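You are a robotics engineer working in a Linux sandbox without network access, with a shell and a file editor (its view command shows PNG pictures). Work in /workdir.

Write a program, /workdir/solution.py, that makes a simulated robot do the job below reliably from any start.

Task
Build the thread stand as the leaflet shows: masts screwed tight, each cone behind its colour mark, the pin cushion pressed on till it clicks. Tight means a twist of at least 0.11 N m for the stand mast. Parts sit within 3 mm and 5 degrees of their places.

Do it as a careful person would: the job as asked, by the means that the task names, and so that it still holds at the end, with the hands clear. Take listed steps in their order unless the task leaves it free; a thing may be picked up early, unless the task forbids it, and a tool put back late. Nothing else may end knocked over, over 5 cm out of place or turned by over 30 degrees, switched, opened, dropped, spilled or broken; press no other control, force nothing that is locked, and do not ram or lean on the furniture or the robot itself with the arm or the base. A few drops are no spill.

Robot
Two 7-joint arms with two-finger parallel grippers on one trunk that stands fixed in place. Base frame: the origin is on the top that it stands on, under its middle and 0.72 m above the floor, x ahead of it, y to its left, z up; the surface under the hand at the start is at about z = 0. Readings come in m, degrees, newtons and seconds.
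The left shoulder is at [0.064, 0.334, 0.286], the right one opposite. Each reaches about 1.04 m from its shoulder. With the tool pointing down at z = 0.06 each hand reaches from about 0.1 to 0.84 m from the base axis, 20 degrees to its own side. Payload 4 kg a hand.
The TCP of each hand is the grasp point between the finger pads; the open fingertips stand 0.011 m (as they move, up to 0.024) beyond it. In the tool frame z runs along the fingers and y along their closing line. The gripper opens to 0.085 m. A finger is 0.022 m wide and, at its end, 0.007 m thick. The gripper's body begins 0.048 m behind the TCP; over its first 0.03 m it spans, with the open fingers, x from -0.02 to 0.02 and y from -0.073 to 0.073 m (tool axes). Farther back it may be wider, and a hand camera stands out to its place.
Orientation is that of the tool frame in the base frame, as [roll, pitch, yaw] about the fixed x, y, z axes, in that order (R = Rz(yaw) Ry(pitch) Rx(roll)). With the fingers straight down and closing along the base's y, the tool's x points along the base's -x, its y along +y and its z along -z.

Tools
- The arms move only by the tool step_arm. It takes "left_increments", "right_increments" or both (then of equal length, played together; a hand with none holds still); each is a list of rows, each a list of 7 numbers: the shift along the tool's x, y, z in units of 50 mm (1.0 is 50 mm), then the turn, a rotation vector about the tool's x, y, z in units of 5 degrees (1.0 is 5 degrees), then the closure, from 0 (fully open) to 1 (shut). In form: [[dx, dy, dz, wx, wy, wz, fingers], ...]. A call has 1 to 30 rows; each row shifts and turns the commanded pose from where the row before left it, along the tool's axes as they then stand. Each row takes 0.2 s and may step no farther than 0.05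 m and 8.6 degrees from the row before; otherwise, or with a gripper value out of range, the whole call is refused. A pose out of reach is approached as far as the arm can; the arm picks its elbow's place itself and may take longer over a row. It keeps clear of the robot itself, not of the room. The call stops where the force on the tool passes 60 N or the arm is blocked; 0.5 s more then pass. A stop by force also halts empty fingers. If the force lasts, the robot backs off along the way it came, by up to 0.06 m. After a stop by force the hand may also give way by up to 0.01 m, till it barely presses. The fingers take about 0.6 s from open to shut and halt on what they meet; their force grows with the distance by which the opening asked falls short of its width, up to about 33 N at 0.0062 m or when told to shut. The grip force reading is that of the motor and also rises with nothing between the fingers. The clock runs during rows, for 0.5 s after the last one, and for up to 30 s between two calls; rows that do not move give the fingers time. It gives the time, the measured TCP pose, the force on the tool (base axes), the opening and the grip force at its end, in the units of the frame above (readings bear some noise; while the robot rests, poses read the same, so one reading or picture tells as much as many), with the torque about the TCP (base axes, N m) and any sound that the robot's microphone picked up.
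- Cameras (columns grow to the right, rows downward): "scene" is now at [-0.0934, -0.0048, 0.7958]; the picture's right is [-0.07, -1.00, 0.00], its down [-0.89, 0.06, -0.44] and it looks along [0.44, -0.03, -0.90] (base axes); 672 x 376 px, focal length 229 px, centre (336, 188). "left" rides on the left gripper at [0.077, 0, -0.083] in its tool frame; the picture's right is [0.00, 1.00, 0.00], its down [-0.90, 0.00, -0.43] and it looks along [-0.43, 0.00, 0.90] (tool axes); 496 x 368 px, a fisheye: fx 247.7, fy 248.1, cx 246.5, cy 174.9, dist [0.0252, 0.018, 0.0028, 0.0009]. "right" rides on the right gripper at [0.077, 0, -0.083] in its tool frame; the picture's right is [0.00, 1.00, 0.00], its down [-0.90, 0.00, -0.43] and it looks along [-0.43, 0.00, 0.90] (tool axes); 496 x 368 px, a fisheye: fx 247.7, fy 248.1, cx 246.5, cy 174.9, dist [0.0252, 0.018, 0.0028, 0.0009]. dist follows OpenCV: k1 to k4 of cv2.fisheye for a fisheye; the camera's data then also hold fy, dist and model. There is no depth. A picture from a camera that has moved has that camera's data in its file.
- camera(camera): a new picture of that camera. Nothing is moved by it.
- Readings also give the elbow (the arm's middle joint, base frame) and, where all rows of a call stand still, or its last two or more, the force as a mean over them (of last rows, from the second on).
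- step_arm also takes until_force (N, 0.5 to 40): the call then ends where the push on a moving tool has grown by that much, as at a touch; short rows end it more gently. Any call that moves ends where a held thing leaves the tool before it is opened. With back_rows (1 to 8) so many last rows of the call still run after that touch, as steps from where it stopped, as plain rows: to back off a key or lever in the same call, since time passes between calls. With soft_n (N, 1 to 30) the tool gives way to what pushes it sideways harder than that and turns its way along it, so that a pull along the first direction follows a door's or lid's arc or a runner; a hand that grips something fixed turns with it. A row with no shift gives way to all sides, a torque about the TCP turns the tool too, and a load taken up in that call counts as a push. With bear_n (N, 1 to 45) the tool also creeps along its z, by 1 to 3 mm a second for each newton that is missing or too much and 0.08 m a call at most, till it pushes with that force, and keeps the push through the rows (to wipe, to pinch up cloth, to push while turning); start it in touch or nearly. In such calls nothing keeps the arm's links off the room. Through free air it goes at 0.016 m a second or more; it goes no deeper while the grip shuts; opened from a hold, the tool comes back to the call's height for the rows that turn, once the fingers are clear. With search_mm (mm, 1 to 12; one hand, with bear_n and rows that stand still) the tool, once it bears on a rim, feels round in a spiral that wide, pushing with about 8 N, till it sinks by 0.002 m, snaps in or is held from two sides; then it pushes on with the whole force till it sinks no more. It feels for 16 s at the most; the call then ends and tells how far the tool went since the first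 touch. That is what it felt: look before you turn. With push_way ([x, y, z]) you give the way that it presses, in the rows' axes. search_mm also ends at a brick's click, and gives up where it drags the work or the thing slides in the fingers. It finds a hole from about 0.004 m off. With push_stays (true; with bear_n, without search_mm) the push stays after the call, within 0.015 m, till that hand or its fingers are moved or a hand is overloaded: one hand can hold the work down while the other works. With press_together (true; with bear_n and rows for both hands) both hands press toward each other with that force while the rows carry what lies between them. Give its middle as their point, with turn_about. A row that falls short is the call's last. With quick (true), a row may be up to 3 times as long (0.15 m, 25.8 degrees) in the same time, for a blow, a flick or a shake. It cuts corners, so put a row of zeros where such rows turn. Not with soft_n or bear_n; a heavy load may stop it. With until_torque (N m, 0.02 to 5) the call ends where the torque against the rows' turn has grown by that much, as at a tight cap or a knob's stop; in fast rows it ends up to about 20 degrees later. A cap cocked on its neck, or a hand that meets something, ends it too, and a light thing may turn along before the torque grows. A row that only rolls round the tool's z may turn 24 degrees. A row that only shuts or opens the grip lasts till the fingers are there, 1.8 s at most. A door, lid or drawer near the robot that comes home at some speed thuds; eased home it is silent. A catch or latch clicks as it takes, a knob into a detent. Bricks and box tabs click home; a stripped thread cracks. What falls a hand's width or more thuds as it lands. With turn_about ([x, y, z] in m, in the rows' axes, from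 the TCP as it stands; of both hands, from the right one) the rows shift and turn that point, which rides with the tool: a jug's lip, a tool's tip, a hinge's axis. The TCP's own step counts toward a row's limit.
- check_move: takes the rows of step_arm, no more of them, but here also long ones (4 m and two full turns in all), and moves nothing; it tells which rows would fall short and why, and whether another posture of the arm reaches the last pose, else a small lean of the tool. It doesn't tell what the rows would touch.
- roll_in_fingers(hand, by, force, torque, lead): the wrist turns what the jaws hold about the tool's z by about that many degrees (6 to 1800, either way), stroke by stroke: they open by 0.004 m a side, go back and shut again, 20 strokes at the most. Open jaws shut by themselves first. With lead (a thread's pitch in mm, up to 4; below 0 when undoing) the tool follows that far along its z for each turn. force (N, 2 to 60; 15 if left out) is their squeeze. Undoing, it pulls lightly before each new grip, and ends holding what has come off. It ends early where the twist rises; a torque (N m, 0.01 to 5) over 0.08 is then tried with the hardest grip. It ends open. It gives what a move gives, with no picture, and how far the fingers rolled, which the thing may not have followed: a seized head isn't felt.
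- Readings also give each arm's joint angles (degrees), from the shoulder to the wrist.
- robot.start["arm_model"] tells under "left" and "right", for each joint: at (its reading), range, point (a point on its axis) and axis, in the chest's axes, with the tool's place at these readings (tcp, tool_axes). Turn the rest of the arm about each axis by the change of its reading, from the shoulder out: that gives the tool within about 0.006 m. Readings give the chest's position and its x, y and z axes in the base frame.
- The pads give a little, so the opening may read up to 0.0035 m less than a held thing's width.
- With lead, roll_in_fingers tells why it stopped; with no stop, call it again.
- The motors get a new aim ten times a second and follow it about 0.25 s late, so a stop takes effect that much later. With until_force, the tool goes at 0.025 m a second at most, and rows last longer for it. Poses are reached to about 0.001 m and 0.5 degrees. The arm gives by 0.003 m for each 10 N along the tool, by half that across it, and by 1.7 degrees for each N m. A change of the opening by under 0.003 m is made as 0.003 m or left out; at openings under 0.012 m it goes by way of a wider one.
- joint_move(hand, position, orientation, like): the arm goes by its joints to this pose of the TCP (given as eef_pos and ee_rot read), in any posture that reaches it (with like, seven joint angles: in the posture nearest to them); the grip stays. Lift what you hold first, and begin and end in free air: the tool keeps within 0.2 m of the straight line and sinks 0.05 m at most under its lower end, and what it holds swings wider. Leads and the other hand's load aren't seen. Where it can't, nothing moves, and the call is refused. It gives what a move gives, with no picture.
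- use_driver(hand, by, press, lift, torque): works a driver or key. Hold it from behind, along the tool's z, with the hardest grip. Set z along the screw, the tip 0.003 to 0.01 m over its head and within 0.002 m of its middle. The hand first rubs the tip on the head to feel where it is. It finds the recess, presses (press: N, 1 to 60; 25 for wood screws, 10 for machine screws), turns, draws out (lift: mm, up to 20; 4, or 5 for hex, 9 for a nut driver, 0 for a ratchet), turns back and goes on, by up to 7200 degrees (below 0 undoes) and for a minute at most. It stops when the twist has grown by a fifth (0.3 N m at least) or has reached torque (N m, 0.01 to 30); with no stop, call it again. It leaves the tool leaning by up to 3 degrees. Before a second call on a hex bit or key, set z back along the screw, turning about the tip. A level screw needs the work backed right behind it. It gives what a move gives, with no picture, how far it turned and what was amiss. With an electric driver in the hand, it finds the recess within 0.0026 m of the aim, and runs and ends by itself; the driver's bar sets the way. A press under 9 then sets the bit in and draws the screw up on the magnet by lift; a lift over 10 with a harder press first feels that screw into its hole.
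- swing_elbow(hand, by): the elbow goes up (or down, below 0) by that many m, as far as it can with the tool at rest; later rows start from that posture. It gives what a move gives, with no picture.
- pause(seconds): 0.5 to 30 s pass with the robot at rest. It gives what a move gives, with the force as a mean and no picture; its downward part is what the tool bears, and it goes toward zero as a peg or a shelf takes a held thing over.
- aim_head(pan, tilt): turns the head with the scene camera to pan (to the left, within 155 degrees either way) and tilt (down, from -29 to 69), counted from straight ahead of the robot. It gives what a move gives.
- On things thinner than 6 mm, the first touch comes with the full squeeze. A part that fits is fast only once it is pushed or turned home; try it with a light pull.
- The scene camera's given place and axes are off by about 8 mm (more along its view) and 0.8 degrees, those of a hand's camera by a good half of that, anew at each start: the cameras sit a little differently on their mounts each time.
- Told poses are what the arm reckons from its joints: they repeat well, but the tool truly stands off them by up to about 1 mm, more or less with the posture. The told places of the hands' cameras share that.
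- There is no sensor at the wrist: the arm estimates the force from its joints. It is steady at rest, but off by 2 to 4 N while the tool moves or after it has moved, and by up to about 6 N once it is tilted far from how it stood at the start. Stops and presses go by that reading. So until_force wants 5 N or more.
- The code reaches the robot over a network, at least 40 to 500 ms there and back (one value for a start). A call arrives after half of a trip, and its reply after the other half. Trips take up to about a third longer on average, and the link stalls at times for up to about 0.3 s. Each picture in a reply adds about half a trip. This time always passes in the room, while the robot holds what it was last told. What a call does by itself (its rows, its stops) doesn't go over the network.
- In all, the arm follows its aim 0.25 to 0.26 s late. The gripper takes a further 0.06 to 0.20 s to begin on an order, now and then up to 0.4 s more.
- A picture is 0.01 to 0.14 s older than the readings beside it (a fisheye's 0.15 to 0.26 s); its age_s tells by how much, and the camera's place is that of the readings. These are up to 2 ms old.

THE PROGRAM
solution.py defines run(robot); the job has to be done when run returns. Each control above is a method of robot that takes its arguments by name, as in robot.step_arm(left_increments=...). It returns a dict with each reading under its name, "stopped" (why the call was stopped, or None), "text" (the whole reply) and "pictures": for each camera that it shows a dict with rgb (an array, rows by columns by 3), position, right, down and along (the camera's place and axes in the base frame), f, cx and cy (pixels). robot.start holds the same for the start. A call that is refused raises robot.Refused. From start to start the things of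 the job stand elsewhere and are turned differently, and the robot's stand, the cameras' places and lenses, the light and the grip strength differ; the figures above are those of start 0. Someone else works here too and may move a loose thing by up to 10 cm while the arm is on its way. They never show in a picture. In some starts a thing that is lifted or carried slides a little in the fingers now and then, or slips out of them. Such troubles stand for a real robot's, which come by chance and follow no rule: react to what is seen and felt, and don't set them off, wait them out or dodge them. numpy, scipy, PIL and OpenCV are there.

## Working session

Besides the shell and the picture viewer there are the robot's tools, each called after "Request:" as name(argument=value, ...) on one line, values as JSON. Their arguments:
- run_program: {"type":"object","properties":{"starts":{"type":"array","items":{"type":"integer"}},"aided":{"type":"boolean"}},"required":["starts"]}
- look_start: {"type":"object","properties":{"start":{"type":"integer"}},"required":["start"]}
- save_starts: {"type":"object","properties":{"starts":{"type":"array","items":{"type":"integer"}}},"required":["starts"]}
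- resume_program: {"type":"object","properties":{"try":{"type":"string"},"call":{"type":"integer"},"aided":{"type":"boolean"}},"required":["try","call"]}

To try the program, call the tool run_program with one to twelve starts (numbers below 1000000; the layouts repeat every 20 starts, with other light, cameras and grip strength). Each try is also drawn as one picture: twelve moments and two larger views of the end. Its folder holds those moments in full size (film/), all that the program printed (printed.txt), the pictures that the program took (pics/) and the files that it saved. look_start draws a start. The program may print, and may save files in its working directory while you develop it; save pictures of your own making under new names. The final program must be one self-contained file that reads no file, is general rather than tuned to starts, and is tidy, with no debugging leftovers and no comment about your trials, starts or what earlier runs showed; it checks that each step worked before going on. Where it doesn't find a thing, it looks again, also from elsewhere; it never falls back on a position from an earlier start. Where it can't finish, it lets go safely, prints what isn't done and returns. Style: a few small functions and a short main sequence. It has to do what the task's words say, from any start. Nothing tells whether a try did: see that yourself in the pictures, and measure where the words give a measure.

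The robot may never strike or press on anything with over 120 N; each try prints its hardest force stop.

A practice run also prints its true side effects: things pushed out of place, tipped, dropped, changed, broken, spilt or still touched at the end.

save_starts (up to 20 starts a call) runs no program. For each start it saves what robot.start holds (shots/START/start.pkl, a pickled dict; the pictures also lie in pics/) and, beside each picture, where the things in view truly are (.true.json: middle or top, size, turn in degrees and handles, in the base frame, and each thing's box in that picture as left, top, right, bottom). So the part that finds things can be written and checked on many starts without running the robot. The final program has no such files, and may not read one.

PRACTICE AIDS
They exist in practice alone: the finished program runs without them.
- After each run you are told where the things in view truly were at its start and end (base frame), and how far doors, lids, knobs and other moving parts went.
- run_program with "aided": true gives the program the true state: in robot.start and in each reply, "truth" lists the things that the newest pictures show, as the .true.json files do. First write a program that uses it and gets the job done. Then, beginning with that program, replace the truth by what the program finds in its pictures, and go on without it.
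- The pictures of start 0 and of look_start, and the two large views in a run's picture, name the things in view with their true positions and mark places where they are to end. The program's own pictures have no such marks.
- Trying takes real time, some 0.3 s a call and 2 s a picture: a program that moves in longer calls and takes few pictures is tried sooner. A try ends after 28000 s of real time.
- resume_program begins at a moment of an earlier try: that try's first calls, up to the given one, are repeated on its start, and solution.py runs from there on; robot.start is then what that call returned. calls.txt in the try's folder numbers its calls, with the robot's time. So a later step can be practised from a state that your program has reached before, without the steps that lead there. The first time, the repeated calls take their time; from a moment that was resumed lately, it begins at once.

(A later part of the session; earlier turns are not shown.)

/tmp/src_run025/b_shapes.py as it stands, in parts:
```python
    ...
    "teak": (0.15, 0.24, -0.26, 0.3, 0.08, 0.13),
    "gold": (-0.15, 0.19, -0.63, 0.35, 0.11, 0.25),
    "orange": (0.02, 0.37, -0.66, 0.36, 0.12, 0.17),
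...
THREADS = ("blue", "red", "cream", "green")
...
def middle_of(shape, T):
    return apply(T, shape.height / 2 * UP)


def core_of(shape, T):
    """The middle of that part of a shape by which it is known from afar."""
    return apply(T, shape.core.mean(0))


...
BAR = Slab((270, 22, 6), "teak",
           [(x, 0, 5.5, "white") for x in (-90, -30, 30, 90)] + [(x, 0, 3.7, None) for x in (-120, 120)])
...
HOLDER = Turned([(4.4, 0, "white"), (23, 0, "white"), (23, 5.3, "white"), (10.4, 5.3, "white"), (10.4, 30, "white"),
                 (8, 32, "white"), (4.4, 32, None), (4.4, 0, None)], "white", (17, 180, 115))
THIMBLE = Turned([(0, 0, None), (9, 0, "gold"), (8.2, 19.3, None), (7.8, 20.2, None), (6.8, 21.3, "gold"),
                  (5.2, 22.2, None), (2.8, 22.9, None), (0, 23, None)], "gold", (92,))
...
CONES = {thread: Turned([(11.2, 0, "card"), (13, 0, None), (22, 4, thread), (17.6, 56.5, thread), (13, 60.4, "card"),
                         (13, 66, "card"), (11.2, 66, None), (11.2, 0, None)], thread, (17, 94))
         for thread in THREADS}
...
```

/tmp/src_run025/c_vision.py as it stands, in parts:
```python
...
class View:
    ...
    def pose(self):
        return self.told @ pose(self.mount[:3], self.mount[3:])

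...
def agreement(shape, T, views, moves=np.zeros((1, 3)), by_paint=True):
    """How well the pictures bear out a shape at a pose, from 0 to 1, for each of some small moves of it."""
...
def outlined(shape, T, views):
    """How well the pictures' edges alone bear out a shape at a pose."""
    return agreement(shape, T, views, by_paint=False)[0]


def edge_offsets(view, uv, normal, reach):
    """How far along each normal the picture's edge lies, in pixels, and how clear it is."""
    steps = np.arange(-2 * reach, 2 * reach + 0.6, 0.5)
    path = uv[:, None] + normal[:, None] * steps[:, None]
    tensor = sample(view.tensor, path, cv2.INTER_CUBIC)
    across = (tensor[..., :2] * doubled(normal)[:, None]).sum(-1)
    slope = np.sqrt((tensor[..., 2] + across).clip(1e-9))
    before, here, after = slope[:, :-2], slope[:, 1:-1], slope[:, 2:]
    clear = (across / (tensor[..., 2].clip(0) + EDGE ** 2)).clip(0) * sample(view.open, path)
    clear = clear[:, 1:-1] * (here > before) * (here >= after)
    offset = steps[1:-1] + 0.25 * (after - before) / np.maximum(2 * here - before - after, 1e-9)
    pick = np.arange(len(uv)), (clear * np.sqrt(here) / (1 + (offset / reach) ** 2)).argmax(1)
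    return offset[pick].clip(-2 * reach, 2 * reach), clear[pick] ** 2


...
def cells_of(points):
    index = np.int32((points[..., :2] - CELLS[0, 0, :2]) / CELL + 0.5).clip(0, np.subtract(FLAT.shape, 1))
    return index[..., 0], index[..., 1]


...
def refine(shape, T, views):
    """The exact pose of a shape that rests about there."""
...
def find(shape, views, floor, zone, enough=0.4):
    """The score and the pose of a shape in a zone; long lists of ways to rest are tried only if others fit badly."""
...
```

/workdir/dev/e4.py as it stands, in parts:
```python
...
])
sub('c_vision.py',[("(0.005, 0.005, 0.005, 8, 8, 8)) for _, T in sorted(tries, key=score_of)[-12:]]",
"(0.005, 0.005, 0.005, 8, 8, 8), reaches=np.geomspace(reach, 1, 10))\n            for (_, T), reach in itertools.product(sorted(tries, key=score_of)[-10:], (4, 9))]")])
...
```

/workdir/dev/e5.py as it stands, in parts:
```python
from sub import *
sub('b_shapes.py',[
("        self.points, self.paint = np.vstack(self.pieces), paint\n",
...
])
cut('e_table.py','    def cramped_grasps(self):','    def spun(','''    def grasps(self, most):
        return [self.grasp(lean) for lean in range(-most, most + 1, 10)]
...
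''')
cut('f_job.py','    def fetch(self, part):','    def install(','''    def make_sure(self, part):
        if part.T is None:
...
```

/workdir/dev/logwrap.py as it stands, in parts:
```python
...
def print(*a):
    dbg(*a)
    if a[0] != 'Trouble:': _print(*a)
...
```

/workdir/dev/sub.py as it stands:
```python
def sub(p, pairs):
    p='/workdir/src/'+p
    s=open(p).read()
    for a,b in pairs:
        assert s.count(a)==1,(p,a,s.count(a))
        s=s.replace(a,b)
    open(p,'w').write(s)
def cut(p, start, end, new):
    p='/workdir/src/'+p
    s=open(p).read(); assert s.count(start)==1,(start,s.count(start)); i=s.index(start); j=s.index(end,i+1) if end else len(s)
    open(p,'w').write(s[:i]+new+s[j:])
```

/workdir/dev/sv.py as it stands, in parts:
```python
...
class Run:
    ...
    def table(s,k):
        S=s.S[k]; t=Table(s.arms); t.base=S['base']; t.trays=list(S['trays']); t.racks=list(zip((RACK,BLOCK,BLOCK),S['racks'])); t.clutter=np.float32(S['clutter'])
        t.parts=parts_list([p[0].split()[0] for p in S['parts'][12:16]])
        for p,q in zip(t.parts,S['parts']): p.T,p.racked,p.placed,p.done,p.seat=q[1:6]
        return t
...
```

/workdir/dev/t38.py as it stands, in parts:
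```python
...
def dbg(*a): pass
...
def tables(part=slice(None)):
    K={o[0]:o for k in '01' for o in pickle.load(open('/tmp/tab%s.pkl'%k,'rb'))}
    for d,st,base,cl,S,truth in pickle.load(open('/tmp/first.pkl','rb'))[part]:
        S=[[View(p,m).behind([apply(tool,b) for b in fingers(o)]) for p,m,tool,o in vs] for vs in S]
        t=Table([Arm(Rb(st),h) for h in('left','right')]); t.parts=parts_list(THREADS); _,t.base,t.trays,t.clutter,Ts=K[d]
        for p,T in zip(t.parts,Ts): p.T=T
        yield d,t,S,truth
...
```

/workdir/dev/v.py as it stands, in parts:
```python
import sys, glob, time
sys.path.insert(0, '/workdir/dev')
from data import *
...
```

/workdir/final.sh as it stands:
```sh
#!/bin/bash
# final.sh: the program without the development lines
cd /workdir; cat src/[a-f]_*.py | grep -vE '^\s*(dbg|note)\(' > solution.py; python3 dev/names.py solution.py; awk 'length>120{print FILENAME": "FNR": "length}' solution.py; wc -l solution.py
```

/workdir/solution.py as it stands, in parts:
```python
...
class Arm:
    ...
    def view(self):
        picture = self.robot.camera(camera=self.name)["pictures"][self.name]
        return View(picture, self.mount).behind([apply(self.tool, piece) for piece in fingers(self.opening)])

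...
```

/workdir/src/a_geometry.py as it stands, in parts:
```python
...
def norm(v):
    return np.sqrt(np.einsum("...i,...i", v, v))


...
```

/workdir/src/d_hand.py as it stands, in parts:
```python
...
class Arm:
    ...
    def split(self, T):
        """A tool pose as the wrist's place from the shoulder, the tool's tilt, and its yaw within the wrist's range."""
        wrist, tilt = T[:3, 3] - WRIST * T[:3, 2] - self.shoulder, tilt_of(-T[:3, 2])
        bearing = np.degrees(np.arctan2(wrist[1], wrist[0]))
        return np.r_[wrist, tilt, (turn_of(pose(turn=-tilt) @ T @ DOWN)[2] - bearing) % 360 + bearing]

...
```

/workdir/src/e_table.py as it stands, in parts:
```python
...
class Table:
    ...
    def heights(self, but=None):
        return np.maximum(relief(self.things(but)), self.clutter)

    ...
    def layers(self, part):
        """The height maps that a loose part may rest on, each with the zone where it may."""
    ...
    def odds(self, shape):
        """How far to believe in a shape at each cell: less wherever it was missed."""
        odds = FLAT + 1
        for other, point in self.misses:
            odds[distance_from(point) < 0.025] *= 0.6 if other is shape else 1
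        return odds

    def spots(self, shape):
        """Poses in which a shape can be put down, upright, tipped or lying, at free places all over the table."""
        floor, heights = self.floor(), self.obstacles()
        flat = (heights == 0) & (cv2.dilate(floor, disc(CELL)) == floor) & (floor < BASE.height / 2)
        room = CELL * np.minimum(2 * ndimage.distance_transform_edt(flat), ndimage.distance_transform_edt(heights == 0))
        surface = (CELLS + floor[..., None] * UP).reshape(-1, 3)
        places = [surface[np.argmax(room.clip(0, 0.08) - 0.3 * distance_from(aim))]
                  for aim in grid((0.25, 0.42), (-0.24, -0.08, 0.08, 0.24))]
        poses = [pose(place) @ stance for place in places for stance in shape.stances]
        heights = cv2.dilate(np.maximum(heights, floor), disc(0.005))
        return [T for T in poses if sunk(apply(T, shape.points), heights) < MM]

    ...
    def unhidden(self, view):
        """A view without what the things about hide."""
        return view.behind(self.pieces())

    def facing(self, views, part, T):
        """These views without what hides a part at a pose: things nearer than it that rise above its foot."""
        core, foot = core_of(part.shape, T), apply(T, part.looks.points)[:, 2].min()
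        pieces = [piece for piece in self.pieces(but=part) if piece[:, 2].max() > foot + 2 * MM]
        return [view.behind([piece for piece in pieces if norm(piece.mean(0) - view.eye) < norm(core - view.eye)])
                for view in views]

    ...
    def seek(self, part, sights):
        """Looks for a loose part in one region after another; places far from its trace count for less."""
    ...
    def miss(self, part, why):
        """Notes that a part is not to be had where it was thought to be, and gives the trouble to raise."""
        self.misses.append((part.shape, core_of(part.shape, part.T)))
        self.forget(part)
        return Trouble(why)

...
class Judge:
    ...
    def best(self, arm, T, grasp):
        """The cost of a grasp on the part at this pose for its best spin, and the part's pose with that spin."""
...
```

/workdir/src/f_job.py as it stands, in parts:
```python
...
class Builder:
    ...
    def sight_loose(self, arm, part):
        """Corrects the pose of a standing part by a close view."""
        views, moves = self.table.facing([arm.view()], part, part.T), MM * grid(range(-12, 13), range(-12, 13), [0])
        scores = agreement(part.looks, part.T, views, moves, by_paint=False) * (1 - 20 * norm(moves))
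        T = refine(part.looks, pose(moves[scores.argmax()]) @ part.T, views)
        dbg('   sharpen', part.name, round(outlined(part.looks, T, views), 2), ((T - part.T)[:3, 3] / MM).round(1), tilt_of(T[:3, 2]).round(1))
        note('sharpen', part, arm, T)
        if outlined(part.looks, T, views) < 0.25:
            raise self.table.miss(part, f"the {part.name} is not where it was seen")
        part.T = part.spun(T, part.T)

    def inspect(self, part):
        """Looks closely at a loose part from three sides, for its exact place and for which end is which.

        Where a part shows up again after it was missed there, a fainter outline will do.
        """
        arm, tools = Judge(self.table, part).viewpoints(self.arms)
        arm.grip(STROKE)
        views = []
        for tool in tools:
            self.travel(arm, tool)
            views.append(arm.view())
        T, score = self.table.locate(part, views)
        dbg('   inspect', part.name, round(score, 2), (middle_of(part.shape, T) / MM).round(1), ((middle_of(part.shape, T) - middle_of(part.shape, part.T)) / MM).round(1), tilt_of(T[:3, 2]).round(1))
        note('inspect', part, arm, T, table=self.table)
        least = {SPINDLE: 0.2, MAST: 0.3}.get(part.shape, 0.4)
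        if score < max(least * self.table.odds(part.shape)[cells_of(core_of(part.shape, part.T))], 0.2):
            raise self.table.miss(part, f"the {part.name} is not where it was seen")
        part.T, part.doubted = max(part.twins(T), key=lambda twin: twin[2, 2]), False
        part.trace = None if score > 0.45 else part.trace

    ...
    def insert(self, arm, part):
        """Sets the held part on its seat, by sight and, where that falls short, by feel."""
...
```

```bash
cd /workdir/dev; cat > /tmp/ed.py <<'E'
import sys; sys.path.insert(0,'/workdir/dev')
from sub import *
sub('b_shapes.py',[('"gold": (-0.15, 0.19, -0.63, 0.35, 0.11, 0.25)','"gold": (-0.35, 0.16, -0.8, 0.35, 0.14, 0.21)'),
('(7.8, 20.2, None), (6.8, 21.3, "gold")','(7.8, 20.2, "gold"), (6.8, 21.3, "gold")')])
sub('c_vision.py',[('''def edge_offsets(''','''def trueness(shape, T, views):
    """For a cone: how well its own colour fits the pictures, as a share of the colour that fits best."""
    scores = {cone: agreement(cone, T, views)[0] + 1e-9 for cone in CONES.values() if shape.paint in THREADS}
    return scores[shape] / max(scores.values()) if scores else 1


def edge_offsets(''')])
cut('f_job.py','        T = refine(part.looks, pose(moves[scores.argmax()]) @ part.T, views)','        dbg(\'   sharpen','''        rough = pose(moves[scores.argmax()]) @ part.T
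        score, T = max(((outlined(part.looks, T, views), T) for T in (refine(part.looks, rough, views), rough)), key=rating)
''')
sub('f_job.py',[('''        if outlined(part.looks, T, views) < 0.25:
            raise self.table.miss(part, f"the {part.name} is not where it was seen")
        part.T = part.spun''','''        if score < 0.25 or trueness(part.shape, T, views) < 0.75 * self.table.trust(part):
            raise self.table.miss(part, f"the {part.name} is not where it was seen")
        part.T = part.spun'''),
('least * self.table.odds(part.shape)[cells_of(core_of(part.shape, part.T))]','least * self.table.trust(part)')])
sub('e_table.py',[('''    def spots(self, shape):''','''    def trust(self, part):
        """The odds for a loose part at the place where it is thought to be."""
        return self.odds(part.shape)[cells_of(core_of(part.shape, part.T))]

    def spots(self, shape):''')])
E
python3 /tmp/ed.py; cd ..; ./final.sh; cd dev; cat > t40.py <<'E'
from t38 import *
for d,t,S,truth in tables(slice(int(sys.argv[1]),None,2)):
    o=[]
    for p in t.parts:
        if p.shape in (HOLDER,BAR,THIMBLE): t.seek(p,S)
    for k,name,side in ((0,'stand mast',1),(6,'cone holder',0),(11,'pin cushion',1),(12,'',1),(13,'',1),(14,'',1),(15,'',1),(16,'',0)):
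        p=t.parts[k]; same=[q for q in t.parts if q.shape is p.shape]; Ts=[q.T for q in same]
        if k==6: 
            tr=[np.array(x['centre']) for x in truth if x['name']==name]; err=max(min(norm(middle_of(p.shape,T)-c) for T in Ts) for c in tr); o.append('err%d'%(err*1000))
        for q in same: q.T=None
        vs=[t.unhidden(v) for v in S[side]]; floor,zone=t.layers(p)[0]
        true=min(agreement(p.shape,T,vs)[0] for T in Ts)
        for q,T in zip(same,Ts): q.T=T
        vs=[t.unhidden(v) for v in S[side]]; zone=zone&(t.heights()==0)
        if p.shape.paint in THREADS:
            rival=max(agreement(p.shape,q.T,t.facing(S[side],q,q.T))[0] for q in t.parts[12:16] if q is not p); g=rival
        else: g,G=find(p.shape,vs,floor,zone,0.01)
        o.append('%s %d/%d'%(p.name[:5],100*true,100*g))
    print(d[4:].ljust(7),*o,flush=True)
E
time (OMP_NUM_THREADS=1 timeout 560 python3 t40.py 0 > /tmp/o1 2>&1 & OMP_NUM_THREADS=1 timeout 560 python3 t40.py 1; wait; cat /tmp/o1)
```

```text
unused ['run']
never read ['run']
solution.py: 1359: 124
1659 solution.py
start2  mast 39/6 err1 cone  42/10 pin c 42/14 blue  53/18 red c 51/20 cream 35/16 green 47/24 guide 57/18
start3  mast 44/7 err2 cone  46/8 pin c 59/20 blue  53/17 red c 48/19 cream 42/20 green 47/22 guide 60/21
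start6  mast 36/6 err1 cone  53/11 pin c 53/17 blue  55/18 red c 51/21 cream 46/16 green 54/24 guide 61/19
start8  mast 39/6 err1 cone  32/7 pin c 49/16 blue  55/17 red c 56/21 cream 46/13 green 55/26 guide 50/6
start9  mast 43/3 err0 cone  37/9 pin c 55/17 blue  55/18 red c 47/22 cream 40/14 green 52/24 guide 61/20
start14 mast 42/4 err0 cone  51/9 pin c 65/14 blue  56/15 red c 54/21 cream 39/20 green 54/25 guide 57/24
start16 mast 42/12 err2 cone  52/11 pin c 60/20 blue  57/20 red c 53/20 cream 48/22 green 53/20 guide 60/15
start19 mast 39/5 err0 cone  39/8 pin c 43/15 blue  52/19 red c 49/22 cream 43/20 green 50/22 guide 49/7
start43 mast 40/6 err2 cone  34/8 pin c 56/21 blue  49/17 red c 43/20 cream 43/21 green 46/22 guide 52/6
start50 mast 42/5 err0 cone  49/8 pin c 30/13 blue  55/19 red c 56/19 cream 42/14 green 56/20 guide 57/20
start53 mast 42/5 err1 cone  41/11 pin c 63/18 blue  54/17 red c 55/20 cream 46/19 green 54/24 guide 61/8
start65 mast 41/5 err1 cone  31/7 pin c 55/21 blue  50/18 red c 47/21 cream 44/18 green 48/23 guide 53/20
start1  mast 41/8 err2 cone  43/10 pin c 63/21 blue  56/17 red c 52/20 cream 44/18 green 50/20 guide 63/23
start20 mast 35/6 err2 cone  47/8 pin c 38/19 blue  51/19 red c 50/21 cream 47/14 green 46/23 guide 47/14
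start5  mast 41/6 err1 cone  38/7 pin c 62/19 blue  50/19 red c 45/21 cream 41/19 green 47/21 guide 61/22
start7  mast 44/5 err1 cone  46/9 pin c 64/18 blue  57/16 red c 45/19 cream 46/14 green 58/25 guide 61/13
start12 mast 42/7 err0 cone  42/7 pin c 48/14 blue  38/17 red c 55/20 cream 35/13 green 45/27 guide 57/28
start13 mast 35/5 err1 cone  44/10 pin c 41/18 blue  51/18 red c 47/20 cream 44/19 green 48/23 guide 57/12
start15 mast 35/5 err1 cone  34/8 pin c 52/16 blue  55/18 red c 53/21 cream 43/13 green 56/23 guide 50/5
start18 mast 34/6 err2 cone  47/12 pin c 39/20 blue  48/20 red c 46/21 cream 45/17 green 45/22 guide 58/15
start40 mast 36/9 err1 cone  39/5 pin c 60/22 blue  51/16 red c 49/20 cream 45/17 green 50/24 guide 53/4
start44 mast 32/19 err1 cone  48/12 pin c 57/17 blue  52/20 red c 47/20 cream 45/16 green 47/20 guide 57/7
start51 mast 41/4 err1 cone  51/10 pin c 38/14 blue  56/20 red c 52/21 cream 44/12 green 50/23 guide 62/20
start65 mast 42/4 err1 cone  25/7 pin c 56/21 blue  51/18 red c 45/21 cream 45/17 green 47/23 guide 52/4
start69 mast 44/5 err1 cone  35/11 pin c 58/17 blue  56/18 red c 49/22 cream 42/13 green 54/23 guide 63/25
real	7m27.717s
user	14m25.496s
sys	0m1.272s
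```

```bash
cd /workdir; python3 - <<'E'
import sys; sys.path.insert(0,'/workdir/dev')
from sub import *
sub('f_job.py',[('''        score, T = max(((outlined(part.looks, T, views), T) for T in (refine(part.looks, rough, views), rough)), key=rating)
''','''        T = max((refine(part.looks, rough, views), rough), key=lambda T: outlined(part.looks, T, views))
'''),('if score < 0.25 or trueness(','if outlined(part.looks, T, views) < 0.25 or trueness('),
('"""Corrects the pose of a standing part by a close view."""','"""Corrects the pose of a standing part by a close view, which must also show its colour."""')])
E
./final.sh; sed -n '/def sight_loose/,/def sight_held/p' solution.py; rm -rf /tmp/src_run027; cp -r src /tmp/src_run027
```

```text
unused ['run']
never read ['run']
1659 solution.py
    def sight_loose(self, arm, part):
        """Corrects the pose of a standing part by a close view, which must also show its colour."""
        views, moves = self.table.facing([arm.view()], part, part.T), MM * grid(range(-12, 13), range(-12, 13), [0])
        scores = agreement(part.looks, part.T, views, moves, by_paint=False) * (1 - 20 * norm(moves))
        rough = pose(moves[scores.argmax()]) @ part.T
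        T = max((refine(part.looks, rough, views), rough), key=lambda T: outlined(part.looks, T, views))
        if outlined(part.looks, T, views) < 0.25 or trueness(part.shape, T, views) < 0.75 * self.table.trust(part):
            raise self.table.miss(part, f"the {part.name} is not where it was seen")
        part.T = part.spun(T, part.T)

    def inspect(self, part):
        """Looks closely at a loose part from three sides, for its exact place and for which end is which.

        Where a part shows up again after it was missed there, a fainter outline will do.
        """
        arm, tools = Judge(self.table, part).viewpoints(self.arms)
        arm.grip(STROKE)
        views = []
        for tool in tools:
            self.travel(arm, tool)
            views.append(arm.view())
        T, score = self.table.locate(part, views)
        least = {SPINDLE: 0.2, MAST: 0.3}.get(part.shape, 0.4)
        if score < max(least * self.table.trust(part), 0.2):
            raise self.table.miss(part, f"the {part.name} is not where it was seen")
        part.T, part.doubted = max(part.twins(T), key=lambda twin: twin[2, 2]), False
        part.trace = None if score > 0.45 else part.trace

    def sight_held(self, arm, part):
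```

```bash
cd /workdir; ./final.sh; grep -c 'dbg\|_Proxy' solution.py; md5sum solution.py; ls runs | tail -4
```

```text
unused ['run']
never read ['run']
1659 solution.py
0
5d11a2b0943f1cb9825c58f774d3dee1  solution.py
024_start68
025_start65
026_start65
026_start69
```

Request:
run_program(starts=[70,72,74,85,97])

```text
start 70: the program ran to its end; ended at 1747 s after 664 calls; force stops 0; side effects: none; picture: runs/027_start70/film.png
truly, at the start (base frame, m): thread stand base middle [0.282, 0.029, 0.018], turned -11.0 degrees; spindle middle [0.22, 0.395, 0.038], turned 90.0 degrees; cone holder middle [0.161, 0.407, 0.021], turned -35.0 degrees; twist cone middle [0.355, -0.34, 0.041], turned 90.0 degrees; spindle middle [0.29, 0.395, 0.038], turned 90.0 degrees; cone holder middle [0.252, 0.3, 0.024], turned 113.0 degrees; twist cone middle [0.449, -0.262, 0.041], turned -142.0 degrees; spindle middle [0.36, 0.395, 0.038], turned 90.0 degrees; cone holder middle [0.357, 0.296, 0.024], turned -53.0 degrees; twist cone middle [0.435, -0.34, 0.041], turned 90.0 degrees; spindle middle [0.43, 0.395, 0.038], turned 90.0 degrees; cone holder middle [0.458, 0.351, 0.024], turned -88.0 degrees; twist cone middle [0.355, -0.265, 0.041], turned 90.0 degrees; thread guide bar middle [0.325, 0.237, 0.019], turned 0.0 degrees; thimble middle [0.374, -0.4, 0.009], turned -10.0 degrees; stand mast middle [0.435, -0.195, 0.077], turned 90.0 degrees
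truly, at the end (base frame, m): thread stand base middle [0.281, 0.028, 0.018], turned -10.0 degrees; cone holder middle [0.388, 0.008, 0.036], turned -93.0 degrees; twist cone middle [0.177, 0.047, 0.058], turned 79.0 degrees; cone holder middle [0.316, 0.022, 0.036], turned 14.0 degrees; twist cone middle [0.248, 0.036, 0.058], turned -52.0 degrees; cone holder middle [0.247, 0.035, 0.036], turned -145.0 degrees; twist cone middle [0.317, 0.022, 0.058], turned 69.0 degrees; cone holder middle [0.176, 0.048, 0.036], turned 141.0 degrees; twist cone middle [0.389, 0.007, 0.058], turned -10.0 degrees; thread guide bar middle [0.292, 0.087, 0.148], turned -10.0 degrees; thimble middle [0.342, -0.042, 0.032], turned 126.0 degrees; stand mast middle [0.174, 0.109, 0.089], turned 160.0 degrees; stand mast middle [0.41, 0.066, 0.089], turned 110.0 degrees; pin cushion middle [0.2, -0.016, 0.035], turned 140.0 degrees; beige shorts middle [0.316, -0.574, 0.038], its own corners (two of the hem, then the upper outer ends) [[0.326, -0.528, 0.005], [0.196, -0.537, 0.005], [0.198, -0.642, 0.01], [0.346, -0.667, 0.006]], the middle of its top edge [0.24, -0.594, 0.005], 18% lying open; work basket middle [0.295, -0.58, 0.045], turned 0.0 degrees
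In place: mast
In place: mast
In place: spindle
In place: spindle
In place: spindle
In place: spindle
In place: cone holder
Trouble: the cone holder is not where it was seen
In place: cone holder
In place: cone holder
In place: cone holder
In place: thimble
In place: pin cushion
In place: blue cone
In place: red cone
In place: cream cone
In place: green cone
In place: guide bar
The thread stand is built.

start 72: the program ran to its end; ended at 2295 s after 903 calls; force stops 0; side effects: none; picture: runs/027_start72/film.png
truly, at the start (base frame, m): thread stand base middle [0.325, 0.02, 0.018], turned -120.0 degrees; spindle middle [0.27, 0.395, 0.038], turned 90.0 degrees; cone holder middle [0.215, 0.397, 0.022], turned -87.0 degrees; twist cone middle [0.405, -0.34, 0.041], turned 90.0 degrees; spindle middle [0.34, 0.395, 0.038], turned 90.0 degrees; cone holder middle [0.257, 0.294, 0.024], turned -103.0 degrees; twist cone middle [0.473, -0.258, 0.041], turned -79.0 degrees; spindle middle [0.41, 0.395, 0.038], turned 90.0 degrees; cone holder middle [0.413, 0.322, 0.024], turned 90.0 degrees; twist cone middle [0.485, -0.34, 0.041], turned 90.0 degrees; spindle middle [0.48, 0.395, 0.038], turned 90.0 degrees; cone holder middle [0.488, 0.322, 0.024], turned 90.0 degrees; twist cone middle [0.405, -0.265, 0.041], turned 90.0 degrees; thread guide bar middle [0.375, 0.237, 0.019], turned 0.0 degrees; thimble middle [0.348, -0.216, 0.02], turned -108.0 degrees; stand mast middle [0.485, -0.195, 0.077], turned 90.0 degrees
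truly, at the end (base frame, m): thread stand base middle [0.325, 0.02, 0.018], turned -120.0 degrees; cone holder middle [0.343, 0.053, 0.036], turned -172.0 degrees; twist cone middle [0.38, 0.114, 0.058], turned 59.0 degrees; cone holder middle [0.379, 0.115, 0.036], turned -4.0 degrees; twist cone middle [0.343, 0.053, 0.058], turned 30.0 degrees; cone holder middle [0.307, -0.01, 0.036], turned 46.0 degrees; twist cone middle [0.308, -0.008, 0.058], turned 130.0 degrees; cone holder middle [0.271, -0.072, 0.036], turned -169.0 degrees; twist cone middle [0.27, -0.072, 0.058], turned 170.0 degrees; thread guide bar middle [0.377, -0.009, 0.148], turned 60.0 degrees; thimble middle [0.239, -0.013, 0.032], turned -97.0 degrees; stand mast middle [0.316, -0.114, 0.089], turned 110.0 degrees; stand mast middle [0.437, 0.094, 0.089], turned 120.0 degrees; pin cushion middle [0.311, 0.112, 0.035], turned 104.0 degrees; beige shorts middle [0.366, -0.574, 0.038], its own corners (two of the hem, then the upper outer ends) [[0.376, -0.528, 0.005], [0.246, -0.537, 0.005], [0.248, -0.642, 0.01], [0.396, -0.667, 0.006]], the middle of its top edge [0.29, -0.594, 0.005], 18% lying open; work basket middle [0.345, -0.58, 0.045], turned 0.0 degrees
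In place: mast
In place: mast
Trouble: the spindle does not sit in its place
Trouble: the spindle does not go on its seat
Trouble: the spindle is not where it was seen
In place: spindle
In place: spindle
In place: spindle
In place: spindle
In place: cone holder
In place: cone holder
Trouble: the cone holder is not where it was seen
In place: cone holder
In place: cone holder
In place: thimble
In place: pin cushion
In place: blue cone
In place: red cone
In place: cream cone
In place: green cone
In place: guide bar
The thread stand is built.

start 74: the program ran to its end; ended at 1750 s after 688 calls; force stops 0; side effects: none; picture: runs/027_start74/film.png
truly, at the start (base frame, m): thread stand base middle [0.34, -0.013, 0.018], turned 166.0 degrees; spindle middle [0.267, 0.402, 0.038], turned 87.0 degrees; cone holder middle [0.255, 0.33, 0.024], turned 87.0 degrees; twist cone middle [0.39, -0.33, 0.041], turned -45.0 degrees; spindle middle [0.337, 0.399, 0.038], turned 87.0 degrees; cone holder middle [0.33, 0.326, 0.024], turned 87.0 degrees; twist cone middle [0.485, -0.265, 0.041], turned 90.0 degrees; spindle middle [0.407, 0.395, 0.038], turned 87.0 degrees; cone holder middle [0.406, 0.322, 0.024], turned 87.0 degrees; twist cone middle [0.485, -0.34, 0.041], turned 90.0 degrees; spindle middle [0.477, 0.392, 0.038], turned 87.0 degrees; cone holder middle [0.468, 0.293, 0.024], turned -95.0 degrees; twist cone middle [0.405, -0.265, 0.041], turned 90.0 degrees; thread guide bar middle [0.364, 0.239, 0.019], turned -3.0 degrees; thimble middle [0.327, -0.359, 0.02], turned -143.0 degrees; stand mast middle [0.485, -0.195, 0.077], turned 90.0 degrees
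truly, at the end (base frame, m): thread stand base middle [0.34, -0.013, 0.018], turned 166.0 degrees; cone holder middle [0.445, -0.038, 0.036], turned 167.0 degrees; twist cone middle [0.445, -0.038, 0.058], turned -69.0 degrees; cone holder middle [0.376, -0.021, 0.036], turned -83.0 degrees; twist cone middle [0.377, -0.021, 0.058], turned 156.0 degrees; cone holder middle [0.306, -0.004, 0.036], turned 32.0 degrees; twist cone middle [0.307, -0.005, 0.058], turned 66.0 degrees; cone holder middle [0.236, 0.014, 0.036], turned -149.0 degrees; twist cone middle [0.236, 0.013, 0.058], turned 96.0 degrees; thread guide bar middle [0.326, -0.07, 0.148], turned -14.0 degrees; thimble middle [0.285, 0.061, 0.032], turned -78.0 degrees; stand mast middle [0.442, -0.1, 0.089], turned 106.0 degrees; stand mast middle [0.209, -0.042, 0.089], turned 116.0 degrees; pin cushion middle [0.424, 0.026, 0.035], turned 136.0 degrees; beige shorts middle [0.366, -0.574, 0.038], its own corners (two of the hem, then the upper outer ends) [[0.376, -0.528, 0.005], [0.246, -0.537, 0.005], [0.248, -0.642, 0.01], [0.396, -0.667, 0.006]], the middle of its top edge [0.29, -0.594, 0.005], 18% lying open; work basket middle [0.345, -0.58, 0.045], turned 0.0 degrees
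In place: mast
In place: mast
In place: spindle
In place: spindle
In place: spindle
In place: spindle
In place: cone holder
In place: cone holder
Trouble: the cone holder has slipped out of the fingers
In place: cone holder
In place: cone holder
Trouble: the thimble has slipped out of the fingers
In place: thimble
In place: pin cushion
In place: blue cone
In place: red cone
In place: cream cone
In place: green cone
In place: guide bar
The thread stand is built.

start 85: the program ran to its end; ended at 1246 s after 539 calls; force stops 0; side effects: none; picture: runs/027_start85/film.png
truly, at the start (base frame, m): thread stand base middle [0.354, -0.061, 0.018], turned -173.0 degrees; spindle middle [0.27, 0.295, 0.038], turned 90.0 degrees; cone holder middle [0.213, 0.297, 0.021], turned -56.0 degrees; twist cone middle [0.405, -0.44, 0.041], turned 90.0 degrees; spindle middle [0.34, 0.295, 0.038], turned 90.0 degrees; cone holder middle [0.273, 0.216, 0.024], turned -2.0 degrees; twist cone middle [0.485, -0.365, 0.041], turned 90.0 degrees; spindle middle [0.41, 0.295, 0.038], turned 90.0 degrees; cone holder middle [0.413, 0.222, 0.024], turned 90.0 degrees; twist cone middle [0.485, -0.44, 0.041], turned 90.0 degrees; spindle middle [0.48, 0.295, 0.038], turned 90.0 degrees; cone holder middle [0.532, 0.326, 0.022], turned 54.0 degrees; twist cone middle [0.42, -0.371, 0.041], turned 140.0 degrees; thread guide bar middle [0.375, 0.137, 0.019], turned 0.0 degrees; thimble middle [0.334, -0.261, 0.02], turned 155.0 degrees; stand mast middle [0.485, -0.295, 0.077], turned 90.0 degrees
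truly, at the end (base frame, m): thread stand base middle [0.354, -0.061, 0.018], turned -173.0 degrees; cone holder middle [0.461, -0.046, 0.036], turned 108.0 degrees; twist cone middle [0.46, -0.046, 0.058], turned -60.0 degrees; cone holder middle [0.391, -0.057, 0.036], turned -128.0 degrees; twist cone middle [0.39, -0.057, 0.058], turned 88.0 degrees; cone holder middle [0.32, -0.065, 0.036], turned 128.0 degrees; twist cone middle [0.319, -0.066, 0.058], turned 101.0 degrees; cone holder middle [0.248, -0.074, 0.036], turned -133.0 degrees; twist cone middle [0.248, -0.075, 0.058], turned -172.0 degrees; thread guide bar middle [0.362, -0.119, 0.148], turned 7.0 degrees; thimble middle [0.276, -0.013, 0.032], turned -157.0 degrees; stand mast middle [0.243, -0.136, 0.089], turned 108.0 degrees; stand mast middle [0.481, -0.105, 0.089], turned 107.0 degrees; pin cushion middle [0.418, 0.006, 0.035], turned 167.0 degrees; pressing cloth middle [0.344, 0.501, 0.024], its own corners [[0.334, 0.48, 0.017], [0.27, 0.605, 0.011], [0.307, 0.588, 0.03], [0.482, 0.398, 0.001]], 28% lying open; cone board middle [0.375, -0.37, 0.01], turned -90.0 degrees
In place: mast
In place: mast
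In place: spindle
In place: spindle
In place: spindle
In place: spindle
In place: cone holder
In place: cone holder
In place: cone holder
In place: cone holder
In place: thimble
In place: pin cushion
In place: blue cone
In place: red cone
In place: cream cone
In place: green cone
In place: guide bar
The thread stand is built.

start 97: the program ran to its end; ended at 1249 s after 549 calls; force stops 0; side effects: none; picture: runs/027_start97/film.png
truly, at the start (base frame, m): thread stand base middle [0.253, 0.02, 0.018], turned 37.0 degrees; spindle middle [0.22, 0.395, 0.038], turned 90.0 degrees; cone holder middle [0.164, 0.301, 0.022], turned -47.0 degrees; twist cone middle [0.355, -0.34, 0.041], turned 90.0 degrees; spindle middle [0.29, 0.395, 0.038], turned 90.0 degrees; cone holder middle [0.283, 0.296, 0.024], turned -31.0 degrees; twist cone middle [0.435, -0.265, 0.041], turned 90.0 degrees; spindle middle [0.36, 0.395, 0.038], turned 90.0 degrees; cone holder middle [0.363, 0.322, 0.024], turned 90.0 degrees; twist cone middle [0.435, -0.34, 0.041], turned 90.0 degrees; spindle middle [0.43, 0.395, 0.038], turned 90.0 degrees; cone holder middle [0.456, 0.335, 0.024], turned -16.0 degrees; twist cone middle [0.355, -0.265, 0.041], turned 90.0 degrees; thread guide bar middle [0.325, 0.237, 0.019], turned 0.0 degrees; thimble middle [0.293, -0.355, 0.02], turned -42.0 degrees; stand mast middle [0.435, -0.195, 0.077], turned 90.0 degrees
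truly, at the end (base frame, m): thread stand base middle [0.253, 0.02, 0.018], turned 37.0 degrees; cone holder middle [0.341, 0.085, 0.036], turned -76.0 degrees; twist cone middle [0.169, -0.044, 0.058], turned 126.0 degrees; cone holder middle [0.283, 0.043, 0.036], turned -174.0 degrees; twist cone middle [0.225, -0.001, 0.058], turned -140.0 degrees; cone holder middle [0.168, -0.045, 0.036], turned -53.0 degrees; twist cone middle [0.283, 0.043, 0.058], turned 117.0 degrees; cone holder middle [0.225, -0.001, 0.036], turned -81.0 degrees; twist cone middle [0.341, 0.085, 0.058], turned 77.0 degrees; thread guide bar middle [0.218, 0.069, 0.148], turned 37.0 degrees; thimble middle [0.345, 0.017, 0.032], turned -94.0 degrees; stand mast middle [0.313, 0.14, 0.089], turned 137.0 degrees; stand mast middle [0.121, -0.004, 0.089], turned 87.0 degrees; pin cushion middle [0.23, -0.069, 0.035], turned 97.0 degrees; beige shorts middle [0.316, -0.574, 0.038], its own corners (two of the hem, then the upper outer ends) [[0.326, -0.528, 0.005], [0.196, -0.537, 0.005], [0.198, -0.642, 0.01], [0.346, -0.667, 0.006]], the middle of its top edge [0.24, -0.594, 0.005], 18% lying open; work basket middle [0.295, -0.58, 0.045], turned 0.0 degrees
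In place: mast
In place: mast
In place: spindle
In place: spindle
In place: spindle
In place: spindle
In place: cone holder
In place: cone holder
In place: cone holder
In place: cone holder
In place: thimble
In place: pin cushion
In place: blue cone
In place: red cone
In place: cream cone
In place: green cone
In place: guide bar
The thread stand is built.
```

```bash
cd /workdir; cat > dev/endcheck.py <<'E'
import numpy as np,sys
# base x,y,yaw; then parts
def check(name,base,parts):
    x,y,a=base; a=np.radians(a); Rm=np.array([[np.cos(a),np.sin(a)],[-np.sin(a),np.cos(a)]])
    seats={'h':[(s,0,36) for s in(-108,-36,36,108)],'c':[(s,0,58) for s in(-108,-36,36,108)],'b':[(0,60,148)],'t':[(72,-58,32)],'p':[(-72,-58,35)],'m':[(-120,60,89),(120,60,89)]}
    w={}
    for k,p in parts:
        q=np.r_[Rm@(np.array(p[:2])-(x,y)),p[2]]*1000
        w[k]=max(w.get(k,0),min(np.linalg.norm(q-s) for s in seats[k]))
    print(name,len(parts),{k:round(float(v),1) for k,v in w.items()})
if __name__=='__main__':
    import re
    for line in sys.stdin:
        if not line.strip(): continue
        name,t=line.split(':',1); K={'cone holder':'h','twist cone':'c','thread guide bar':'b','thimble':'t','pin cushion':'p','stand mast':'m'}
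        it=re.findall(r'([a-z ]+) middle \[([^\]]+)\], turned (-?[\d.]+)',t); it=[(n.strip(),[float(v) for v in p.split(',')],float(a)) for n,p,a in it]
        b=[i for i in it if i[0]=='thread stand base'][0]; m=[i[1] for i in it if i[0]=='stand mast']
        a=np.degrees(np.arctan2(m[0][1]-m[1][1],m[0][0]-m[1][0])); a=b[2]+(a-b[2]+90)%180-90
        check(name,(*b[1][:2],a),[(K[n],p) for n,p,_ in it if n in K])
E
python3 dev/endcheck.py <<'E'
70: thread stand base middle [0.281, 0.028, 0.018], turned -10.0 degrees; cone holder middle [0.388, 0.008, 0.036], turned -93.0 degrees; twist cone middle [0.177, 0.047, 0.058], turned 79.0 degrees; cone holder middle [0.316, 0.022, 0.036], turned 14.0 degrees; twist cone middle [0.248, 0.036, 0.058], turned -52.0 degrees; cone holder middle [0.247, 0.035, 0.036], turned -145.0 degrees; twist cone middle [0.317, 0.022, 0.058], turned 69.0 degrees; cone holder middle [0.176, 0.048, 0.036], turned 141.0 degrees; twist cone middle [0.389, 0.007, 0.058], turned -10.0 degrees; thread guide bar middle [0.292, 0.087, 0.148], turned -10.0 degrees; thimble middle [0.342, -0.042, 0.032], turned 126.0 degrees; stand mast middle [0.174, 0.109, 0.089], turned 160.0 degrees; stand mast middle [0.41, 0.066, 0.089], turned 110.0 degrees; pin cushion middle [0.2, -0.016, 0.035], turned 140.0 degrees
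72: thread stand base middle [0.325, 0.02, 0.018], turned -120.0 degrees; cone holder middle [0.343, 0.053, 0.036], turned -172.0 degrees; twist cone middle [0.38, 0.114, 0.058], turned 59.0 degrees; cone holder middle [0.379, 0.115, 0.036], turned -4.0 degrees; twist cone middle [0.343, 0.053, 0.058], turned 30.0 degrees; cone holder middle [0.307, -0.01, 0.036], turned 46.0 degrees; twist cone middle [0.308, -0.008, 0.058], turned 130.0 degrees; cone holder middle [0.271, -0.072, 0.036], turned -169.0 degrees; twist cone middle [0.27, -0.072, 0.058], turned 170.0 degrees; thread guide bar middle [0.377, -0.009, 0.148], turned 60.0 degrees; thimble middle [0.239, -0.013, 0.032], turned -97.0 degrees; stand mast middle [0.316, -0.114, 0.089], turned 110.0 degrees; stand mast middle [0.437, 0.094, 0.089], turned 120.0 degrees; pin cushion middle [0.311, 0.112, 0.035], turned 104.0 degrees
74: thread stand base middle [0.34, -0.013, 0.018], turned 166.0 degrees; cone holder middle [0.445, -0.038, 0.036], turned 167.0 degrees; twist cone middle [0.445, -0.038, 0.058], turned -69.0 degrees; cone holder middle [0.376, -0.021, 0.036], turned -83.0 degrees; twist cone middle [0.377, -0.021, 0.058], turned 156.0 degrees; cone holder middle [0.306, -0.004, 0.036], turned 32.0 degrees; twist cone middle [0.307, -0.005, 0.058], turned 66.0 degrees; cone holder middle [0.236, 0.014, 0.036], turned -149.0 degrees; twist cone middle [0.236, 0.013, 0.058], turned 96.0 degrees; thread guide bar middle [0.326, -0.07, 0.148], turned -14.0 degrees; thimble middle [0.285, 0.061, 0.032], turned -78.0 degrees; stand mast middle [0.442, -0.1, 0.089], turned 106.0 degrees; stand mast middle [0.209, -0.042, 0.089], turned 116.0 degrees; pin cushion middle [0.424, 0.026, 0.035], turned 136.0 degrees
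85: thread stand base middle [0.354, -0.061, 0.018], turned -173.0 degrees; cone holder middle [0.461, -0.046, 0.036], turned 108.0 degrees; twist cone middle [0.46, -0.046, 0.058], turned -60.0 degrees; cone holder middle [0.391, -0.057, 0.036], turned -128.0 degrees; twist cone middle [0.39, -0.057, 0.058], turned 88.0 degrees; cone holder middle [0.32, -0.065, 0.036], turned 128.0 degrees; twist cone middle [0.319, -0.066, 0.058], turned 101.0 degrees; cone holder middle [0.248, -0.074, 0.036], turned -133.0 degrees; twist cone middle [0.248, -0.075, 0.058], turned -172.0 degrees; thread guide bar middle [0.362, -0.119, 0.148], turned 7.0 degrees; thimble middle [0.276, -0.013, 0.032], turned -157.0 degrees; stand mast middle [0.243, -0.136, 0.089], turned 108.0 degrees; stand mast middle [0.481, -0.105, 0.089], turned 107.0 degrees; pin cushion middle [0.418, 0.006, 0.035], turned 167.0 degrees
97: thread stand base middle [0.253, 0.02, 0.018], turned 37.0 degrees; cone holder middle [0.341, 0.085, 0.036], turned -76.0 degrees; twist cone middle [0.169, -0.044, 0.058], turned 126.0 degrees; cone holder middle [0.283, 0.043, 0.036], turned -174.0 degrees; twist cone middle [0.225, -0.001, 0.058], turned -140.0 degrees; cone holder middle [0.168, -0.045, 0.036], turned -53.0 degrees; twist cone middle [0.283, 0.043, 0.058], turned 117.0 degrees; cone holder middle [0.225, -0.001, 0.036], turned -81.0 degrees; twist cone middle [0.341, 0.085, 0.058], turned 77.0 degrees; thread guide bar middle [0.218, 0.069, 0.148], turned 37.0 degrees; thimble middle [0.345, 0.017, 0.032], turned -94.0 degrees; stand mast middle [0.313, 0.14, 0.089], turned 137.0 degrees; stand mast middle [0.121, -0.004, 0.089], turned 87.0 degrees; pin cushion middle [0.23, -0.069, 0.035], turned 97.0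 degrees
E
ls runs/027_start72/film; ls runs/027_start72/pics/*.png | wc -l; sed -n '190,232p' runs/027_start72/calls.txt | cut -c1-160; ls runs/027_start72/pics/*.png | xargs -n1 basename | tr '\n' ' ' | cut -c1-1500
```

```text
70 13 {'h': 1.5, 'c': 2.9, 'b': 0.2, 't': 0.6, 'm': 0.6, 'p': 0.3}
72 13 {'h': 1.9, 'c': 3.3, 'b': 1.2, 't': 0.3, 'm': 0.5, 'p': 0.6}
74 13 {'h': 1.3, 'c': 2.2, 'b': 1.3, 't': 0.9, 'm': 0.2, 'p': 0.2}
85 13 {'h': 1.8, 'c': 1.5, 'b': 1.5, 't': 0.9, 'm': 0.3, 'p': 0.2}
97 13 {'h': 1.8, 'c': 2.5, 'b': 1.4, 't': 0.4, 'm': 0.0, 'p': 0.6}
00_0s.png
01_50s.png
02_109s.png
03_218s.png
04_358s.png
05_562s.png
06_774s.png
07_1029s.png
08_1269s.png
09_1566s.png
10_1937s.png
11_2295s.png
234
190 567.7 s camera
191 571.0 s step_arm
192 574.9 s step_arm
193 576.9 s joint_move
194 581.0 s step_arm
195 583.8 s step_arm
196 584.2 s camera
197 586.0 s step_arm
198 588.5 s step_arm
199 589.9 s step_arm
200 591.9 s step_arm
201 598.2 s step_arm
202 598.6 s camera
203 600.6 s step_arm
204 601.0 s camera
205 602.7 s step_arm
206 605.9 s step_arm
207 607.3 s step_arm
208 609.4 s step_arm
209 609.7 s camera
210 611.2 s step_arm
211 614.0 s step_arm
212 618.5 s step_arm
213 620.0 s step_arm
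214 621.4 s step_arm
215 626.0 s step_arm
216 627.9 s step_arm
217 628.2 s camera
218 631.9 s step_arm
219 632.2 s camera
220 635.9 s step_arm
221 637.3 s step_arm
222 637.6 s camera
223 641.3 s step_arm
224 641.6 s camera
225 644.5 s step_arm
226 644.8 s camera
227 647.9 s step_arm
228 649.3 s step_arm
229 649.7 s camera
230 652.3 s step_arm
231 652.7 s camera
232 656.9 s step_arm
000_left.png 000_right.png 000_scene.png 005_scene.png 009_left.png 012_left.png 016_left.png 018_left.png 021_left.png 024_left.png 027_left.png 030_left.png 032_left.png 035_left.png 042_right.png 044_right.png 048_right.png 051_right.png 053_right.png 057_right.png 059_right.png 062_right.png 064_right.png 067_right.png 075_right.png 083_right.png 085_right.png 091_right.png 094_right.png 152_right.png 157_right.png 163_right.png 166_right.png 171_right.png 174_right.png 229_right.png 235_left.png 242_left.png 244_left.png 249_left.png 258_left.png 260_left.png 263_left.png 265_left.png 267_left.png 270_left.png 272_left.png 274_left.png 277_left.png 279_left.png 284_right.png 286_right.png 289_right.png 291_right.png 294_right.png 297_right.png 299_right.png 301_right.png 303_right.png 305_right.png 310_right.png 312_right.png 314_right.png 323_right.png 329_right.png 331_right.png 336_right.png 344_right.png 363_left.png 365_left.png 368_left.png 370_left.png 372_left.png 375_left.png 377_left.png 379_left.png 381_left.png 383_left.png 389_right.png 391_right.png 394_right.png 396_right.png 398_right.png 401_right.png 403_right.png 405_right.png 407_right.png 410_right.png 414_right.png 416_right.png 418_right.png 436_right.png 446_left.png 448_left.png 451_left.png 453_left.png 455_left.png 457_left.png 459_left.png 461_left.png 463_left.png 465_left.png 469_left.png 472_left.png 474_left.png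 476_left.png 478_left.png 480_left.png 485_right.png 487_right.png 490_right.p
```

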